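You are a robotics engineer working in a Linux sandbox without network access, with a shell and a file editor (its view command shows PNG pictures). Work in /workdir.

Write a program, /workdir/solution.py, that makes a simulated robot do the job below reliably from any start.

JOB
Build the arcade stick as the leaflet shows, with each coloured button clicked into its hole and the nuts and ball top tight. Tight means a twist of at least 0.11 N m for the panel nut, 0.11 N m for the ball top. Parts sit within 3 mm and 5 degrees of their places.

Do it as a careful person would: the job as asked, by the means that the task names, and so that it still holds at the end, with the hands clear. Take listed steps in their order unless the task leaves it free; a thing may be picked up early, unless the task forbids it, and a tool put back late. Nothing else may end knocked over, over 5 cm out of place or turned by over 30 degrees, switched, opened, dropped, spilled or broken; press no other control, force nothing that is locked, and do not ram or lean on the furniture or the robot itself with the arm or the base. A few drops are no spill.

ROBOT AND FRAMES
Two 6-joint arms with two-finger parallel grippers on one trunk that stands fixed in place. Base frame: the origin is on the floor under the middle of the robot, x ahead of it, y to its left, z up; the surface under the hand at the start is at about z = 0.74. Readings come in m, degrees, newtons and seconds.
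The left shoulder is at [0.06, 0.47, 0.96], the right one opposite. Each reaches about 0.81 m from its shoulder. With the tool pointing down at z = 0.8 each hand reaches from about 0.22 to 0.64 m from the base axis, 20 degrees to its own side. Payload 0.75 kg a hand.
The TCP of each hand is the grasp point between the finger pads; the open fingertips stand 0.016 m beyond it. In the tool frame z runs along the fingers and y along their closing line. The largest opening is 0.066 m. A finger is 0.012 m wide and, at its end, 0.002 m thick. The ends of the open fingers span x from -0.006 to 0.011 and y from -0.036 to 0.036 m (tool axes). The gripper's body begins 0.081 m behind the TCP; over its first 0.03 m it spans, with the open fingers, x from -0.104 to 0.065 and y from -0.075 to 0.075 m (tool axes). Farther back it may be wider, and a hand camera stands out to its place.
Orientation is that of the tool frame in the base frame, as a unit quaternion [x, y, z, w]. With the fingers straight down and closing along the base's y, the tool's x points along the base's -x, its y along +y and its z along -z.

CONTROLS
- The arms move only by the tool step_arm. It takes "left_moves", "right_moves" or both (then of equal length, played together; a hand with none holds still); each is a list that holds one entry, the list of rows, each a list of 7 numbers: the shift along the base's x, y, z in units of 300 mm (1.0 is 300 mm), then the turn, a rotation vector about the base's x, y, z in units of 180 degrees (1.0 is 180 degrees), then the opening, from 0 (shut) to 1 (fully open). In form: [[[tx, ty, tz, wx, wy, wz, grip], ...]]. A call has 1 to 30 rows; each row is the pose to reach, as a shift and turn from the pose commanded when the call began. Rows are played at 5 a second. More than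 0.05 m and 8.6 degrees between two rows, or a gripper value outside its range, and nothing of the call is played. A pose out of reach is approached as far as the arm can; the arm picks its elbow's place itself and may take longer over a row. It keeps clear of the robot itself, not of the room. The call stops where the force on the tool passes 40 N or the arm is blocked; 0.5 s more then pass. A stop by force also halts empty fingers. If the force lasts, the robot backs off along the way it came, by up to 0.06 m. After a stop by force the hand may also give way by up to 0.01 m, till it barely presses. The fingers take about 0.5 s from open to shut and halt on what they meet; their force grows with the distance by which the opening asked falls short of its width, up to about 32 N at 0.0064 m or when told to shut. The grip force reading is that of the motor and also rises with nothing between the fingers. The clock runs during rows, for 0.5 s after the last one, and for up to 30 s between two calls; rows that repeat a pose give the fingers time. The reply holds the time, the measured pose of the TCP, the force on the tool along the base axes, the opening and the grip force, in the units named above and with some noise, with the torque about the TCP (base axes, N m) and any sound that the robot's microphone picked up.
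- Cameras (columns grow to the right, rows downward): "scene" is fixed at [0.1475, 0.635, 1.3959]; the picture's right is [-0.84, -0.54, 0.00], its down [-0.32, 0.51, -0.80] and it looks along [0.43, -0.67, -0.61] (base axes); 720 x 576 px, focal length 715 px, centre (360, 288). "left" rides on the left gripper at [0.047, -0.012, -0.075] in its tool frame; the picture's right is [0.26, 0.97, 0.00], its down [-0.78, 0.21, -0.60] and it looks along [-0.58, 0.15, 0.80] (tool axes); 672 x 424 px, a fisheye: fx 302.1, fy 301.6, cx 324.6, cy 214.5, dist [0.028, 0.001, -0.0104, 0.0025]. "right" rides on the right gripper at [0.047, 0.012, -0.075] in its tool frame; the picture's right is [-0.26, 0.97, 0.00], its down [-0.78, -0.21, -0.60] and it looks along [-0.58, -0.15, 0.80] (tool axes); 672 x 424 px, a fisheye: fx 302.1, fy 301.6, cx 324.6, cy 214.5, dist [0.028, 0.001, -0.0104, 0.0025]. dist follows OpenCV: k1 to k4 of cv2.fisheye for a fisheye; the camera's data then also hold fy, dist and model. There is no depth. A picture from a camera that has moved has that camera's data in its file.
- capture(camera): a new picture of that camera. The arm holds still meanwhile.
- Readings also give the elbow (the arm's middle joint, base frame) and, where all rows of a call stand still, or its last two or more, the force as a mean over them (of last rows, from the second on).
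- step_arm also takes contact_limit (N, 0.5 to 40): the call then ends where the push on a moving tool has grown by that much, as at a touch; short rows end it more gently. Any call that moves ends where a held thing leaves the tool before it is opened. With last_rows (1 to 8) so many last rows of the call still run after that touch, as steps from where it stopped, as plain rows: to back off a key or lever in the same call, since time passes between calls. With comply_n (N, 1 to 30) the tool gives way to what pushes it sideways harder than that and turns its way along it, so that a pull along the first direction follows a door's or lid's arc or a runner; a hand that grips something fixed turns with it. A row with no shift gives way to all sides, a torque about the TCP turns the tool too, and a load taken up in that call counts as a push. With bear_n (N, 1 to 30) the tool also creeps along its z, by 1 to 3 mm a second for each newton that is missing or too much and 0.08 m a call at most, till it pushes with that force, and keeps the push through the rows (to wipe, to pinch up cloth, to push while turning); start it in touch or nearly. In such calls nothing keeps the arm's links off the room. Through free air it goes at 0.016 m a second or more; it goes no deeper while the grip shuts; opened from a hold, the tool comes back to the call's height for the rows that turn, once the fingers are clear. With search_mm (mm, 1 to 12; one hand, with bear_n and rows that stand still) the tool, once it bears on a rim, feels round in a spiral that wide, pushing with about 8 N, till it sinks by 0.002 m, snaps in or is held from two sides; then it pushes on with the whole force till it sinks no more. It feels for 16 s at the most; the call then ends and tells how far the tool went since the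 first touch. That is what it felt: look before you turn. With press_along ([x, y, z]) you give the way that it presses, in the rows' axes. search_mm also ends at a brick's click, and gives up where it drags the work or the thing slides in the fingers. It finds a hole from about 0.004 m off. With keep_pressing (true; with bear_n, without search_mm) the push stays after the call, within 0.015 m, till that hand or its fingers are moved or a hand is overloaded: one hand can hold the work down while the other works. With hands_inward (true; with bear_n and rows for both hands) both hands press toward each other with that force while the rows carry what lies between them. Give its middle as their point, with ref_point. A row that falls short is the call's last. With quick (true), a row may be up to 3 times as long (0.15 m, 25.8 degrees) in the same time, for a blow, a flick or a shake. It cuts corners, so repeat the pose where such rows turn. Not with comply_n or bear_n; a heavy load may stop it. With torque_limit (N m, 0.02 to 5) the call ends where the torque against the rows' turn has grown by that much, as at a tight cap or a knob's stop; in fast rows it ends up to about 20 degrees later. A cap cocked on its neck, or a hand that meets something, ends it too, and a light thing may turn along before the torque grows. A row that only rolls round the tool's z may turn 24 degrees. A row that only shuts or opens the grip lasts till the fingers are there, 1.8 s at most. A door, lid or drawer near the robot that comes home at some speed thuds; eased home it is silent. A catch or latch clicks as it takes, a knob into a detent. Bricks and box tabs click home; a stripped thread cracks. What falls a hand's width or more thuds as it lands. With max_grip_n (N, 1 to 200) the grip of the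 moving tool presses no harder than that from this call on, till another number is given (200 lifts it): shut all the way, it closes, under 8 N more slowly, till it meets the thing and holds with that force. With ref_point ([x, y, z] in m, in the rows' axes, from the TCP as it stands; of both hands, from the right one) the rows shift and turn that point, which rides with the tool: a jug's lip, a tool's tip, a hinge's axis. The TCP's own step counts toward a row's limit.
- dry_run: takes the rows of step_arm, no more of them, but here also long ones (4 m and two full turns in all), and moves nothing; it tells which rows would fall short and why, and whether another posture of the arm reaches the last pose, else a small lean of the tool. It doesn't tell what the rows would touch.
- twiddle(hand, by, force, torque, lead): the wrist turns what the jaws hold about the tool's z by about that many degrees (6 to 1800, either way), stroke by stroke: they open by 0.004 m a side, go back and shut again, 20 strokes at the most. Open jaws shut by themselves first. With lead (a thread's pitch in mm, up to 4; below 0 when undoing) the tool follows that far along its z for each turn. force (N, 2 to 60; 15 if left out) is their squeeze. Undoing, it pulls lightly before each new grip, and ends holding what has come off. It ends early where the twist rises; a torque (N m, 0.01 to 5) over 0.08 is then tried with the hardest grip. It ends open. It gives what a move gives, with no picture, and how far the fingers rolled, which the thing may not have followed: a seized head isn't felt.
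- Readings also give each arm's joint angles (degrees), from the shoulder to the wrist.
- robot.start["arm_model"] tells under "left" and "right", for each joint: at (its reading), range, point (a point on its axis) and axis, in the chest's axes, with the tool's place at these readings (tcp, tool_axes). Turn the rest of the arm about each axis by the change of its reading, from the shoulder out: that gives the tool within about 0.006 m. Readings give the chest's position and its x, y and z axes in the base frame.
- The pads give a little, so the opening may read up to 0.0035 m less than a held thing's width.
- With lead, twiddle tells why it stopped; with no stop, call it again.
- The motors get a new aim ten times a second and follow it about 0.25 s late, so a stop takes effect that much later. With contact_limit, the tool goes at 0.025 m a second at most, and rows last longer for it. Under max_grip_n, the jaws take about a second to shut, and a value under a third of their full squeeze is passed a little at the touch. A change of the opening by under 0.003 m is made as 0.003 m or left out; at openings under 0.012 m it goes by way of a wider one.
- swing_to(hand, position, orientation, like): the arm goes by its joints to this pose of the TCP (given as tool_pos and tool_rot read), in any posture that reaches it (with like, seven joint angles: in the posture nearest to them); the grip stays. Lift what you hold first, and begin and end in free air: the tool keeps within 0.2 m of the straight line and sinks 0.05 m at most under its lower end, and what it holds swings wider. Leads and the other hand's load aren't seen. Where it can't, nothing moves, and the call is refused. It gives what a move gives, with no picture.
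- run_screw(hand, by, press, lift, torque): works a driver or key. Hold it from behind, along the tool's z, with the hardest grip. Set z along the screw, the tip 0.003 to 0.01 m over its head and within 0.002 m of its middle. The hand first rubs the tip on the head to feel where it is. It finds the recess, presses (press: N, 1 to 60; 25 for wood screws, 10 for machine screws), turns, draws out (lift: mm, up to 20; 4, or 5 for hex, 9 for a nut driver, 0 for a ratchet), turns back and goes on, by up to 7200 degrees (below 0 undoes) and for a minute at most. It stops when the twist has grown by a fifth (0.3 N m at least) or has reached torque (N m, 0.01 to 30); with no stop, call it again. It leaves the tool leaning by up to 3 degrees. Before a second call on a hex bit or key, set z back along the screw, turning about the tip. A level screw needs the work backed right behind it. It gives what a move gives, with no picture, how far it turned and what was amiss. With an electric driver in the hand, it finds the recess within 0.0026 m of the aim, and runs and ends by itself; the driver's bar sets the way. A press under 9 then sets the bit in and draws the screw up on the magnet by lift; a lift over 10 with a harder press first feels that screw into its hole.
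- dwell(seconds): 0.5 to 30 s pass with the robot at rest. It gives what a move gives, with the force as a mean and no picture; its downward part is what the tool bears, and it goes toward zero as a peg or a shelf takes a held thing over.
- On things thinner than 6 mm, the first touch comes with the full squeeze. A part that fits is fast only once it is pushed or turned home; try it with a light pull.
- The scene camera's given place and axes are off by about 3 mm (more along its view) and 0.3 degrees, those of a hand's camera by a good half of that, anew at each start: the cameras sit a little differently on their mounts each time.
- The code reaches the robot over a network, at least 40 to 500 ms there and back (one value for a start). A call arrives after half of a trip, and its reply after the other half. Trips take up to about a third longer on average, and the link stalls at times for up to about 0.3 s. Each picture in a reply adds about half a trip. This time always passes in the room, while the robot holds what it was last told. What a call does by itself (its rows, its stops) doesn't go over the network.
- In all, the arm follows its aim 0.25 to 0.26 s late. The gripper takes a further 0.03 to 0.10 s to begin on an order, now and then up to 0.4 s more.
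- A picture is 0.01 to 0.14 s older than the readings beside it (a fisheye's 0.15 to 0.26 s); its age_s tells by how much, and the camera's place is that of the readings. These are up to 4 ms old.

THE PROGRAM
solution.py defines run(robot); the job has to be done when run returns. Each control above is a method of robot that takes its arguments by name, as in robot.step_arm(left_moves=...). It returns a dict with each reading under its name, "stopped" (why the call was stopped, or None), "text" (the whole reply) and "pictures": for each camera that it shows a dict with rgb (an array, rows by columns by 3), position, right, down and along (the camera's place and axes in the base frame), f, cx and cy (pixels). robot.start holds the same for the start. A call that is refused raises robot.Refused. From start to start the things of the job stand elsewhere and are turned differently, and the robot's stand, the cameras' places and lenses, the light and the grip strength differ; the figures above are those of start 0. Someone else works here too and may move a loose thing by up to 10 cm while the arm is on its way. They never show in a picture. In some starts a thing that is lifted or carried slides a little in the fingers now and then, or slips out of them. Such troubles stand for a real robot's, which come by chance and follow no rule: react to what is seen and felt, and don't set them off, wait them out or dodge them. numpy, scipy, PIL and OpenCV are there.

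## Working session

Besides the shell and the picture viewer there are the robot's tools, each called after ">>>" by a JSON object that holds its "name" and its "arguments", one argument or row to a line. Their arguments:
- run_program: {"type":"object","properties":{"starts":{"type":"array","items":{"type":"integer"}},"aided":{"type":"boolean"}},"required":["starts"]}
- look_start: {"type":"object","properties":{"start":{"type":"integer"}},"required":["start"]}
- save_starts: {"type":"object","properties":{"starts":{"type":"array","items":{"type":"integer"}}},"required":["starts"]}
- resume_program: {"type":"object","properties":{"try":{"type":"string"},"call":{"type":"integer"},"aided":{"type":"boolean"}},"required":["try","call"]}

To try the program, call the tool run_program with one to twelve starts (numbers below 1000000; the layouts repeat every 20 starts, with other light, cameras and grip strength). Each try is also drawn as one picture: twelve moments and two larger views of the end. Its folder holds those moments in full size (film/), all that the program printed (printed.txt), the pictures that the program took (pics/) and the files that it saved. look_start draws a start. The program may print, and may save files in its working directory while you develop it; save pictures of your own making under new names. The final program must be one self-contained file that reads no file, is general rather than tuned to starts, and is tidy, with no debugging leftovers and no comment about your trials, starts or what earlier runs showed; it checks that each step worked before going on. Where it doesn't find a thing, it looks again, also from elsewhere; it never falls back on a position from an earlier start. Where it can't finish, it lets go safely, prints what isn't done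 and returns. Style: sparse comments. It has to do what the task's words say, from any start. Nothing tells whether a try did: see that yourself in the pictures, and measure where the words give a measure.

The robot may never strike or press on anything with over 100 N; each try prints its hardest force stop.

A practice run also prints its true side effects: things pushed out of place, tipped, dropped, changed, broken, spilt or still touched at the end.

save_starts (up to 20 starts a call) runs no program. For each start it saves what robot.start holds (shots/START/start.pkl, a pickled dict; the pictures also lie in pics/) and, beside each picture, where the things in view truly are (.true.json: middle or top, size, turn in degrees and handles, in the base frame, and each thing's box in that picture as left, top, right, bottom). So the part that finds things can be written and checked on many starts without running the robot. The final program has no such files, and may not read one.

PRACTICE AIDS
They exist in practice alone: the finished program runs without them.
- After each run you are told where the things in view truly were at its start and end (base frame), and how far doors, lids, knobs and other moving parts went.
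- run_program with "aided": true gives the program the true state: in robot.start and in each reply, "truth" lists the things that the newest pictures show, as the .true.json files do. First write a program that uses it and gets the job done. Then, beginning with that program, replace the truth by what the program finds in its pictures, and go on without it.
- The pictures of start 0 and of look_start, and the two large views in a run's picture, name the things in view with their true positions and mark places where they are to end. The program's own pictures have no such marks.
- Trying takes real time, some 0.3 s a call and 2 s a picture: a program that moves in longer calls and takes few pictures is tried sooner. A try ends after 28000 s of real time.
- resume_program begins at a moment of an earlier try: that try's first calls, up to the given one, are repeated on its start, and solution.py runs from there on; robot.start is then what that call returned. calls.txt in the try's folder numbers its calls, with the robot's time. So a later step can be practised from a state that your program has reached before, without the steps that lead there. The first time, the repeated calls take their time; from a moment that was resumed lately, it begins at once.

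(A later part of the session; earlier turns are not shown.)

```bash
cd /workdir/dev; cat src/g_job.py
```

```text
SQUEEZE = {'joystick': 32, 'board': 25, 'panel': 32, 'nut': 28, 'button': 15, 'sleeve': 12, 'washer': 6, 'ball': 15}
CENTRE = [(0, 0, 0)]
# In mm: the heights above home at which a part is let go and at which it is lined up, its play, and the points that count.
SEATS = {'joystick': (0, 18.5, 0.45, [(x, y, 0) for x in (-22, 22) for y in (-22, 22)]), 'board': (0, 11, 0.7, [(0, 38, 0), (0, -38, 0)]),
         'panel': (0, 18, 0.8, [(y, x, 0) for x, y in STUDS]), 'nut': (5.7, 12.5, 0.45, CENTRE), 'button': (6.5, 20, 0.5, [(0, 0, 7)]),
         'sleeve': (18, 47, 0.5, CENTRE), 'washer': (20, 46, 0.5, CENTRE), 'ball': (4.8, 12, 0.4, CENTRE)}
HOME, AWKWARD, TWIST = 2.4 * MM, 1.7, 0.14
SCREWED = ('nut', 'ball')
FASTENED = SCREWED + ('button',)
SPINS = {'joystick': (0, 180), 'board': (0,), 'panel': (0,)}


class Slot:
    """A part's place in the finished stick."""

    def __init__(self, name, at, yaw=0):
        self.name, self.kind = name, name.split()[-1]
        self.nominal = frame(np.array(at) * MM, rot(EZ * yaw * DEG))
        self.part, self.done, self.tries = None, False, 0


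def steps():
    """The leaflet's steps; within a step the order is free."""
    return [[Slot('joystick', (*POCKET, 758))], [Slot('board', (*np.mean(POSTS, 0), 764))], [Slot('panel', (0, 0, 800), -90)],
            [Slot('nut', (x, y, 803)) for x, y in STUDS],
            [Slot(f'{colour} button', (v, -u, 780)) for (u, v), colour in zip(HOLES, COLOURS)],
            [Slot('sleeve', (*POCKET, 802))], [Slot('washer', (*POCKET, 803))], [Slot('ball', (*POCKET, 837.5))]]


class Job(Cell):
    def __init__(self, robot):
        super().__init__(robot)
        self.steps = steps()

    def goal(self, slot):
        """The slot's pose; what goes on the shaft follows the shaft as it was seen."""
        pose = self.case.pose @ slot.nominal
        if slot.kind in ('sleeve', 'washer', 'ball'):
            pose[:2, 3] = apply(self.steps[0][0].part.pose, 0.086 * EZ)[:2]
        return pose

    @property
    def slots(self):
        return sum(self.steps, [])

    def loose(self, slot):
        """The parts that would do for the slot and have no place yet."""
        return [p for p in self.parts if p.name == slot.name and all(p is not s.part for s in self.slots)]

    def forget(self, part):
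        super().forget(part)
        for slot in self.slots:
            slot.part = None if slot.part is part else slot.part

    def check_grasp(self, arm, free=True, pushed=False):
        """Measures how the part sits in the fingers, and returns the view. A bigger slip has to explain it clearly better."""
        part, view, best = arm.held, self.look(arm, free, pushed), None
        R = np.kron(np.eye(2), arm.pose[:3, :3])
        if arm.width < 3 * MM:
            raise Trouble(f'the {part.name} left the fingers')
        for slip in (((1.5, 0.5, 1.5), (1, 2.5, 1.5)), ((4, 0.5, 4), (2, 10, 2)), ((2, 1, 2), 9)):
            fit = align([view], [part], R @ spread(*slip) @ R.T, self.obstacles(part), apply(arm.pose, PAD))
            if fit and (not best or fit.merit > 1.15 * best.merit + 2):
                best = fit
        note('refit', part, [view], best)
        if not best or best.share < 0.27:
            raise Trouble(f'the {part.name} is not in the fingers as expected')
        part.pose = moved(part.pose, best.d, best.pivot)
        arm.grasp = inv(arm.pose) @ part.pose
        return view

    def comes_along(self, arm):
        """Pulls lightly on the held part; tells whether the hand rises and the part is seen to rise with it."""
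        start, before = arm.pose, arm.held.at[2]
        for height in (5 * MM, 8 * MM):
            arm.move(shifted(start, height * EZ), 0.02, free=False)
            note('pull', (arm.at - start[:3, 3]) * 1e3, arm.force)
            if arm.at[2] - start[2, 3] > 3.5 * MM:
                self.check_grasp(arm, False)
                return arm.held.at[2] - before > 2 * MM
        arm.move(start, 0.02, free=False)
        return False

    def review(self, part):
        """Finds a part afresh from close by."""
        views, known = self.inspect(part.middle, 0.14 + 0.6 * part.size), self.obstacles(part)
        fits = polish(part, views, known, spread(3, 3)), recognise([part.kind], part.middle, views, known, True)
        self.forget(part)
        self.accept(max(filter(None, fits), key=lambda p: p.merit, default=None), 0.42, True)

    def pick(self, part, arm, grip):
        """Takes the part, unless it first has to be looked at again; tells whether it did."""
        tilted = part.tilt > 0.5 * DEG
        if tilted and not part.checked:
            return self.review(part)
        T = part.pose @ grip.pose
        hover = max(apply(part.pose, part.shape.skin)[:, 2].max() - apply(T, PAD)[2], 0) + 0.022
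        self.travel(arm, shifted(T, hover * EZ), grip.open)
        view, cov = self.look(arm), spread((3, 3, 0.6), 2 if tilted else (0.3, 0.3, 2))
        hidden = len(seen_edges(view, [part], self.obstacles(part))[0]) < 25
        if not (self.refit(part, [view], cov, 0.33 if part.checked else 0.47) or hidden and part.checked):
            arm.shunned += [arm.inverse(T)] * part.checked
            return self.review(part)
        T = part.pose @ grip.pose
        arm.settle(shifted(T, (hover - 0.012) * EZ), MM, [PAD], 3)
        short = arm.sink(T[2, 3], step=6 * MM)
        note('at pick', arm, T, short)
        arm.held, arm.grip, arm.grasp = part, grip, inv(arm.pose) @ part.pose
        if short < 4 * MM:
            with contextlib.suppress(Trouble):
                arm.jaws(0, SQUEEZE[part.kind], 6)
            note('shut', arm, grip)
        if short >= 4 * MM or arm.adrift or not -5.5 * MM < arm.width - grip.width < 3 * MM:
            arm.shunned.append(arm.inverse(T))
            self.release(arm)
            self.review(part)
            raise Trouble(f'the fingers missed the {part.name}')
        if self.case.distance(part.at[None])[0] < 0.04 and part.at[2] > 0.772 and part.size < 0.05 and not self.comes_along(arm):
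            self.release(arm)
            raise Trouble(f'the {part.name} sits fast')
        arm.move(arm.within_reach(shifted(arm.pose, 0.025 * EZ)), 0.04)
        self.check_grasp(arm)
        return True

    def release(self, arm):
        arm.held = None
        arm.jaws(max(arm.width + 6 * MM, arm.grip.loose), rows=4)
        arm.move(arm.within_reach(shifted(arm.pose, 0.035 * EZ)), 0.05, free=False)

    def spun(self, arm, goal):
        """The goal, turned about its axis as suits the hand that holds the part."""
        goals = [goal @ frame(R=rot(EZ * spin * DEG)) for spin in SPINS.get(arm.held.kind, range(0, 360, 5))]
        for lift in (0, 2 * MM, 4 * MM):
            k = easiest(arm, [shifted(g @ inv(arm.grasp), lift * EZ) for g in goals], arm.grip.loose, self.obstacles(arm.held))[1]
            if k is not None:
                return goals[k]
        raise Trouble(f'the {arm.held.name} cannot be set down the way it is held')

    def spots(self, part, turns, *avoid):
        """Poses, with these turns, in which the part would rest on a free piece of the mat."""
        others, floor = [t for t in (*self.obstacles(part), *avoid) if t is not self.bench], [self.bench]
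        places = [self.place(x, y, 757) for x in (-170, -145, -120) for y in range(-300, 61, 20)]
        room = [min(t.distance(np.array([p]))[0] for t in others if t is not self.room) - 0.5 * part.size for p in places]
        room = [min(r, self.room.distance(np.array([p + 0.008 * EZ]))[0] * 3) for p, r in zip(places, room)]
        worth = [min(r, 0.035) - 0.03 * norm(p - self.place(-130, -20, 757)) for p, r in zip(places, room)]
        chosen = []
        for k in np.argsort(worth)[::-1]:
            if room[k] > 5 * MM and len(chosen) < 3 and all(norm(places[k] - p) > 0.07 for p in chosen):
                chosen.append(places[k])
        if part.kind == 'panel':
            yield frame(self.place(*NESTS['panel']), self.bench.pose[:3, :3])
        for place, R in itertools.product(chosen, turns):
            yield resting(part.put(frame(place - R @ sum(part.shape.bounds) / 2, R)), floor).pose

    def set_down(self, arm, pose):
        part, pose = arm.held, self.spun(arm, pose)
        self.travel(arm, shifted(pose @ inv(arm.grasp), 0.02 * EZ))
        self.check_grasp(arm)
        arm.settle(shifted(pose @ inv(arm.grasp), 5 * MM * EZ), 2 * MM, [PAD], 2)
        arm.sink((pose @ inv(arm.grasp))[2, 3] - MM, 2 * MM, 2 * MM)
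        self.release(arm)
        upright = part.tilt < 15 * DEG
        part.pose = pose
        if not (upright and self.refit(part, [self.look(arm)], spread((3, 3, 0.3), (0.3, 0.3, 3)), 0.4)):
            self.review(part)

    def restage(self, part, goal, limit=np.inf):
        """Moves the part to where it is easier to take: upright if that can be done, else onto its side. False if neither can."""
        things = self.obstacles(part)
        spins = range(0, 360, 30) if part.kind in SPINS else (0,)
        upright = [rot(EZ * a * DEG) @ goal[:3, :3] for a in spins]
        tip = rot(unit(np.cross(EZ, part.axis) + 1e-6 * EX) * (np.clip(part.tilt, 85 * DEG, 100 * DEG) - part.tilt))
        lying = [rot(EZ * a * DEG) @ tip @ part.pose[:3, :3] for a in range(0, 360, 45) if part.tilt > 45 * DEG]
        for turns in (upright, lying):
            options = []
            for pose in self.spots(part, turns):
                first = plan(self.arms, part, pose, things)
                after = goal if turns is upright else next(self.spots(part, upright))
                second = first and plan(self.arms, part.put(pose), after, things, turns is upright and part.kind in SCREWED)
                if first and (max(first[0], second[0]) < limit if second else turns is upright and part.tilt > 20 * DEG):
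                    options.append((first[0] + (second[0] if second else 10), first, pose))
            if options:
                _, (_, arm, grip), pose = min(options, key=lambda o: o[0])
                note('stage', part, arm, grip, pose)
                if self.pick(part, arm, grip):
                    self.set_down(arm, pose)
                return True
        return False

    def make_room(self, part):
        """Sets aside a small part that stands close to this one; False if there is none to move."""
        others = [p for p in self.parts if p.kind in SMALL and p is not part and all(p is not s.part for s in self.slots)]
        for other in sorted(others, key=lambda p: part.distance(p.middle[None])[0]):
            for pose in self.spots(other, [np.eye(3)], part) if part.distance(other.middle[None])[0] < 0.042 else ():
                choice = part.distance(pose[None, :3, 3])[0] > 0.05 and plan(self.arms, other, pose, self.obstacles(other))
                if choice:
                    note('stage', other, *choice[1:], pose)
                    if self.pick(other, *choice[1:]):
                        self.set_down(choice[1], pose)
                    return True
        return False

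    def draw_case(self, arm, near):
        """Slides the case so near to the shoulder, as far as the nests leave room: wide parts are held safely only with little lean."""
        way = self.bench.pose[:3, :3] @ (-0.79, 0.61, 0)
        shift = way * min(0.053 - (self.case.at - self.bench.at) @ way, norm((arm.shoulder - self.case.at)[:2]) - near)
        if shift @ way < 0.012:
            return
        there = self.case.put(shifted(self.case.pose, shift))
        for _ in range(5):
            if not self.make_room(there):
                break
        if any(there.distance(apply(p.pose, p.shape.skin)).min() < 3 * MM for p in self.parts if not p.fitted):
            return
        holds = [Grip((-76, -50 * arm.side, 789), tool_turn(arm.side * np.pi / 2, lean * DEG, roll), 3.8, opening=18)
                 for lean in range(0, 46, 5) for roll in (0, np.pi)]
        k = easiest(arm, [self.case.pose @ hold.pose for hold in holds], holds[0].open, self.obstacles())[1]
        if k is None:
            return
        T, arm.grip = self.case.pose @ holds[k].pose, holds[k]
        self.travel(arm, shifted(T, 0.035 * EZ), arm.grip.open)
        self.look(arm)
        arm.settle(shifted(T, 0.02 * EZ), MM, [PAD], 3)
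        if arm.sink(T[2, 3], step=7 * MM) < 4 * MM:
            arm.jaws(0, 25, 6)
            start = arm.at
            arm.move(shifted(arm.pose, shift), 0.02, free=False, rest=False)
            for _ in range(3):
                short = (start + shift - arm.at) * (1, 1, 0)
                arm.send([arm.nudged(np.r_[short * s, 0, 0, 0]) for s in (0.25, 0.5, 0.7, 0.7)])
            note('drawn', shift * 1e3, (arm.at - start) * 1e3, arm.force)
            self.shift_stick(np.r_[arm.at - start, 0, 0, 0], start)
            arm.move(arm.pose, free=False)
        self.release(arm)
        self.overview()

    def rehearse(self, arm, T):
        """The panel will hide the case, so the empty hand first learns its errors there; and what it will cover must still sit right."""
        self.travel(arm, T, 0.045)
        view = self.look(arm)
        for slot in self.slots[:2] * (self.slots[2].tries > 1):
            if not (self.sits(slot, [view], HOME) or self.examine(slot, HOME)):
                slot.done = False
                self.forget(slot.part)
                raise Trouble(f'the {slot.name} has come out of its place')

    def choose(self, parts, goal):
        """The first upright part that is easy to bring to the goal, else the easiest, as (cost, arm, grip, part); or None."""
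        choices = []
        for part in parts:
            choice = part.tilt < 20 * DEG and plan(self.arms, part, goal, self.obstacles(part), part.kind in SCREWED)
            choices += [(*choice, part)] if choice else []
            if choice and choice[0] < AWKWARD:
                break
        return min(choices, key=lambda c: c[0], default=None)

    def fetch(self, slot, goal):
        """Takes a part for the slot, in a grip that suits its goal; returns the arm."""
        for _ in range(9):
            if self.lacks(slot.name):
                self.search(slot.name, self.lost_at)
            loose = sorted(self.loose(slot), key=lambda p: (p.tilt > 20 * DEG, norm(p.at - goal[:3, 3])))
            loose = [p for p in loose if norm(p.at - goal[:3, 3]) < 0.03] or loose
            if not loose:
                raise Trouble(f'no {slot.name} is in sight')
            cost, arm, grip, part = self.choose(loose, goal) or [None] * 4
            if part:
                note('plan', part, cost, arm, grip)
                if part.kind in FASTENED and cost > AWKWARD and self.restage(part, goal, cost - 0.6):
                    continue
                if part.kind == 'panel' and norm(part.at - goal[:3, 3]) > 0.15:
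                    self.rehearse(arm, shifted(goal @ grip.pose, 0.02 * EZ))
                if self.pick(part, arm, grip):
                    return arm
            elif not any(self.restage(p, goal) for p in loose) and not any(self.make_room(p) for p in loose):
                self.barred += [loose[0].middle] * (slot.tries % 3 == 0)
                self.review(loose[0])
                break
        raise Trouble(f'the {slot.name} cannot be brought to its place')

    def seat(self, arm, slot):
        """Lowers the held part into its close fit, a little aside each time that it catches; returns its goal as it is turned."""
        part = arm.held
        lift, hover, within, points = (np.array(x) * MM for x in SEATS[part.kind])
        for last in (part.kind == 'panel', True):
            goal = shifted(self.spun(arm, shifted(self.goal(slot), lift * EZ)), -lift * EZ)
            if part.kind in SCREWED:
                goal = self.turnable(arm, goal, lift)[0]
            self.travel(arm, shifted(goal @ inv(arm.grasp), (0.066 if part.kind == 'panel' else hover + 0.012) * EZ))
            if self.check_grasp(arm).sure or last:
                break
            self.overview()
        if part.kind == 'panel':
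            arm.settle(shifted(goal @ inv(arm.grasp), 0.06 * EZ), 2 * MM, apply(arm.grasp, points))
            arm.sink(arm.at[2] - 0.036, 8 * MM, 0.012)
        in_case = inv(self.case.pose) @ goal
        for k in range(9):
            aside = 0.4 * MM * np.sqrt(max(k - 1, 0)) * level(2.4 * k)
            for again in range(3):
                arm.settle(shifted(goal @ inv(arm.grasp), aside + hover * EZ), within, apply(arm.grasp, points), 8)
                if not again:
                    self.check_grasp(arm, pushed=part.kind in FASTENED)
                    goal = self.case.pose @ in_case
                off = norm((apply(part.pose, points) - apply(goal, points) - aside)[:, :2], axis=1).max()
                note('seat', k, 'off %.2f' % (off * 1e3), mmdeg(gap(part.pose, goal)))
                if off < 1.4 * within:
                    break
            z = arm.at[2] - part.at[2] + goal[2, 3] + lift
            if part.kind in SCREWED:
                arm.sink(z - 2 * MM, 2 * MM, 2.5 * MM)
                if self.start_thread(arm, goal):
                    return goal
            elif arm.sink(z - MM, step=3 * MM) < min(0.4 * (hover - lift), 8 * MM):
                return goal
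            note('blocked', mmdeg(gap(part.pose, goal)))
        raise Trouble(f'the {part.name} does not go into its place')

    def turnable(self, arm, goal, lift):
        """The poses, 5 degrees apart, through which the held part can be turned clockwise around its goal."""
        def free(k):
            T = shifted(goal @ frame(R=rot(EZ * k * 5 * DEG)) @ inv(arm.grasp), lift * EZ)
            return strain(arm, T) < np.inf and arm.room(T) > 3 * DEG and clearance(arm, [T], arm.grip.loose, self.obstacles(arm.held)) > 0
        before, after = (len(list(itertools.takewhile(free, range(s, 7 * s, s)))) for s in (1, -1))
        return [goal @ frame(R=rot(EZ * k * 5 * DEG)) for k in range(before, -after - 1, -1)]

    def start_thread(self, arm, goal):
        """Turns the part, which rests on its thread, a first bit; tells whether it then bears a light pull."""
        lift = arm.held.at[2] - goal[2, 3]
        note('rests', mmdeg(gap(arm.held.pose, goal)))
        poses = [shifted(g, lift * EZ) @ inv(arm.grasp) for g in self.turnable(arm, goal, lift)]
        poses = poses[int(np.argmin([norm(gap(T, arm.pose)[3:]) for T in poses])):]
        arm.follow([arm.joints(T) for T in poses], free=False)
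        note('turned', len(poses), mmdeg(gap(arm.pose, poses[-1])), arm.force)
        if not self.comes_along(arm):
            return True
        arm.follow(arm.line(shifted(arm.pose, 0.008 * EZ), 0.05) + [arm.joints(shifted(T, 0.012 * EZ)) for T in poses[::-1]])
        return False

    def turn(self, slot, most):
        """Turns the part stroke by stroke till the twist stops the hand, by so many turns at most; tells by how many."""
        part, first = slot.part, self.goal(slot)[:3, 3]
        arm, run = sweep(self.arms, part.put(frame(first)), self.obstacles(part))
        width, last = run[0].open, len(run) - 1
        note('sweep', arm.name, len(run), angle(run[0].pose[:3, 2], -EZ) / DEG)
        height = np.clip(part.at[2] - first[2], 0, SEATS[part.kind][0] * MM)
        self.travel(arm, shifted(frame(first) @ run[-1].pose, 0.03 * EZ), width)
        self.look(arm)
        arm.move(shifted(frame(first) @ run[-1].pose, (height + 3 * MM) * EZ), 0.04)
        trim, drift, turned = np.zeros(3), np.zeros(3), 0
        for count in itertools.count():
            part.pose = shifted(self.goal(slot), max(0, height - 0.9 * MM * turned) * EZ)
            poses = [frame(part.at) @ grip.pose for grip in run]
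            path = [arm.joints(shifted(T, trim + drift * k / last)) for k, T in enumerate(poses)]
            arm.follow(path[::-1][1:], width, rest=False, free=False, wait=True)
            miss = poses[0][:3, 3] - arm.at
            trim = np.clip(trim + miss * (0.8 if count < 2 else 0.4), -8 * MM, 8 * MM)
            if count < 2 and norm(miss) > 2.5 * MM:
                arm.follow(path[1:], rest=False, free=False)
                continue
            arm.follow(path[1:], 0, rest=False, free=False, wait=True, max_grip_n=SQUEEZE[part.kind], torque_limit=TWIST)
            turned += np.argmin([norm(gap(T, arm.pose)[3:]) for T in poses]) / 72
            off, stalled = arm.at - poses[-1][:3, 3], arm.reply['stopped']
            lost = not stalled and arm.width < 0.7 * run[0].width or norm((part.at - first)[:2]) > 0.015
            note('stroke', '%.2f' % turned, miss * 1e3, mmdeg(gap(arm.pose, poses[-1])), arm.force, '%.2f' % (arm.torque[2] + 0.15 * gap(arm.pose, poses[-1])[5] / DEG), int(bool(stalled)))
            if stalled or lost or turned >= most:
                break
            drift = np.clip(drift - 0.4 * (off + miss) * (1, 1, 0), -4 * MM, 4 * MM)
            if count % 5 == 2 or norm(off[:2]) > 2.5 * MM:
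                arm.jaws(width)
                self.look(arm, pushed=True)
        arm.follow([arm.q], width, free=False)
        arm.move(arm.within_reach(shifted(arm.pose, 0.035 * EZ)), 0.05, free=False)
        self.look(arm, pushed=True)
        if lost:
            raise Trouble(f'the {part.name} got away while it was turned')
        return turned

    def screw(self, slot):
        """Turns the part till the twist has stopped the hand twice running, or till the pads must long have been slipping on it."""
        left = np.clip((slot.part.at - self.goal(slot)[:3, 3])[2] / MM, 0, SEATS[slot.kind][0]) + 2.5
        for again in range(5):
            turned = self.turn(slot, left)
            left -= turned
            if left <= 0 or again and turned < 0.6:
                return
        raise Trouble(f'the {slot.name} turns stiffly')

    def press(self, part):
        """Pushes a button home with shut fingers; tells whether it clicked."""
        poses = [shifted(part.pose, 0.011 * EZ) @ grip.pose for group in grips('button') for grip in group[::3]]
        choices = [(*easiest(arm, poses, 0, self.obstacles(part)), arm) for arm in self.arms]
        _, k, arm = min(choices, key=lambda c: c[0] + 0.5 * (norm(c[2].at - part.at) > 0.15))
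        if k is None:
            raise Trouble(f'no hand can press the {part.name}')
        self.travel(arm, shifted(poses[k], 0.012 * EZ), 0)
        arm.settle(shifted(poses[k], 2 * MM * EZ), 1.5 * MM, [PAD], 3)
        arm.heard, before = '', arm.force[2]
        for _ in range(20):
            arm.send([arm.nudged(np.r_[-3 * MM * s * EZ, 0, 0, 0]) for s in (0.5, 1, 1)])
            note('press', (arm.at - poses[k][:3, 3]) * 1e3, arm.force, arm.heard)
            if 'snap' in arm.heard or arm.force[2] - before > 25:
                break
        arm.move(shifted(poses[k], 0.015 * EZ), 0.05, free=False)
        return 'snap' in arm.heard

    def find_shaft(self):
        joystick = self.steps[0][0].part
        views = self.inspect(apply(joystick.pose, 0.07 * EZ), 0.14)
        if not self.refit(joystick, views, spread((1.5, 1.5, 0.3), (0.5, 0.5, 0)), 0.2):
            raise Trouble('the shaft is not seen')
        note('shaft', joystick)

    def is_in(self, slot, high):
        """Whether the slot's part is in its place, or at most so high above it."""
        part, off = slot.part, gap(slot.part.pose, self.goal(slot))
        twist = wrap(off[5], np.pi if part.kind == 'joystick' else 2 * np.pi) * (part.kind in SPINS)
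        note('sits', mmdeg(off))
        return norm(off[:2]) < 2.5 * MM and off[2] < high and part.tilt < 6 * DEG and abs(twist) < 3 * DEG

    def sits(self, slot, views, high):
        return self.refit(slot.part, views, spread((1.5, 1.5, 3), 1.5)) and self.is_in(slot, high)

    def examine(self, slot, high):
        return self.sits(slot, self.inspect(slot.part.middle, 0.13 + 0.5 * slot.part.size), high)

    def insert(self, slot):
        """Fetches the slot's part and lets it go in its place."""
        if slot.kind in ('sleeve', 'ball'):
            self.find_shaft()
        if slot.kind in ('board', 'panel'):
            self.draw_case(self.left, 0.69 if slot.kind == 'board' else 0.655)
        lift = SEATS[slot.kind][0] * MM
        arm = self.fetch(slot, shifted(self.goal(slot), lift * EZ))
        goal = self.seat(arm, slot)
        slot.part = arm.held
        self.release(arm)
        slot.part.pose = shifted(goal, lift * EZ * (slot.kind in FASTENED))
        return self.sits(slot, [self.look(arm, pushed=slot.kind in FASTENED)], 0.012 if slot.kind in FASTENED else HOME)

    def recheck(self, slot, high):
        """After a failure, finds what is in the slot now. The slot keeps it if it sits right; else it is loose."""
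        goal, slot.part = self.goal(slot), None
        for part in self.loose(slot):
            if norm(part.at - goal[:3, 3]) < 0.03:
                self.forget(part)
        if self.lacks(slot.name):
            part = Thing(slot.kind, SHAPES[slot.kind], goal)
            views = self.inspect(part.middle, 0.13 + 0.5 * part.size)
            fits = [polish(part.put(shifted(goal, h * MM * EZ)), views, self.obstacles(), spread(2, 3)) for h in {0, *SEATS[slot.kind][:2]}]
            note('blob', part.at, 'slot', fits)
            part = max(filter(None, fits), key=lambda p: p.merit, default=None)
            if part and part.name == slot.name and part.share > 0.42:
                slot.part, part.checked = part, True
                self.parts.append(part)
                slot.part = part if self.is_in(slot, high) else None

    def fill(self, slot):
        """Puts the slot's part in, unless it is there already, and fastens it. One that will not fasten is taken out again."""
        high = 0.009 if slot.kind in FASTENED else HOME
        slot.tries += 1
        if slot.tries > 1:
            self.recheck(slot, high if slot.tries % 4 else HOME)
        if not (slot.part or self.insert(slot) or self.examine(slot, high)):
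            raise Trouble(f'the {slot.name} does not sit right')
        if slot.kind in SCREWED:
            self.screw(slot)
        clicked = slot.kind == 'button' and self.press(slot.part)
        if slot.kind in FASTENED and not clicked and not self.examine(slot, HOME):
            raise Trouble(f'the {slot.name} is not home')
        if slot.kind != 'joystick':
            slot.part.pose = self.goal(slot)
        slot.part.fitted = slot.done = True
        for arm in self.arms:
            arm.creep += {'panel': 1, 'nut': 1, 'button': 0.3}.get(slot.kind, 0)
        if slot.kind == 'nut':
            self.overview()

    def free_hand(self, arm):
        """Sets down what the hand still holds, if need be where it is, and forgets what it has lost."""
        part = arm.held
        turns = [rot(EZ * heading(part.pose[:3, 0]))] * int(part.tilt < 20 * DEG) + [rot(EZ * a * DEG) @ part.pose[:3, :3] for a in (0, 60, -60)]
        for pose in self.spots(part, turns):
            if arm.held and arm.width > 3 * MM:
                with contextlib.suppress(Trouble):
                    self.set_down(arm, pose)
        if arm.held:
            with contextlib.suppress(Trouble):
                arm.sink(TABLE if arm.width > 3 * MM else np.inf, step=8 * MM)
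            self.forget(part)
            self.release(arm)

    def recover(self):
        for arm in self.arms:
            with contextlib.suppress(Trouble):
                if arm.held:
                    self.free_hand(arm)
        with contextlib.suppress(Trouble):
            self.overview()

    def next_slot(self):
        """An open slot of the first open step; one that keeps failing waits for the others, and is given up in the end."""
        step = next((step for step in self.steps if not all(slot.done for slot in step)), [])
        return min((slot for slot in step if not slot.done and slot.tries < 8), key=lambda slot: slot.tries // 4, default=None)

    def build(self):
        for slot in iter(self.next_slot, None):
            note('SLOT', self, slot)
            try:
                self.fill(slot)
            except Trouble as trouble:
                note('TROUBLE', trouble)
                print(trouble)
                self.recover()
```

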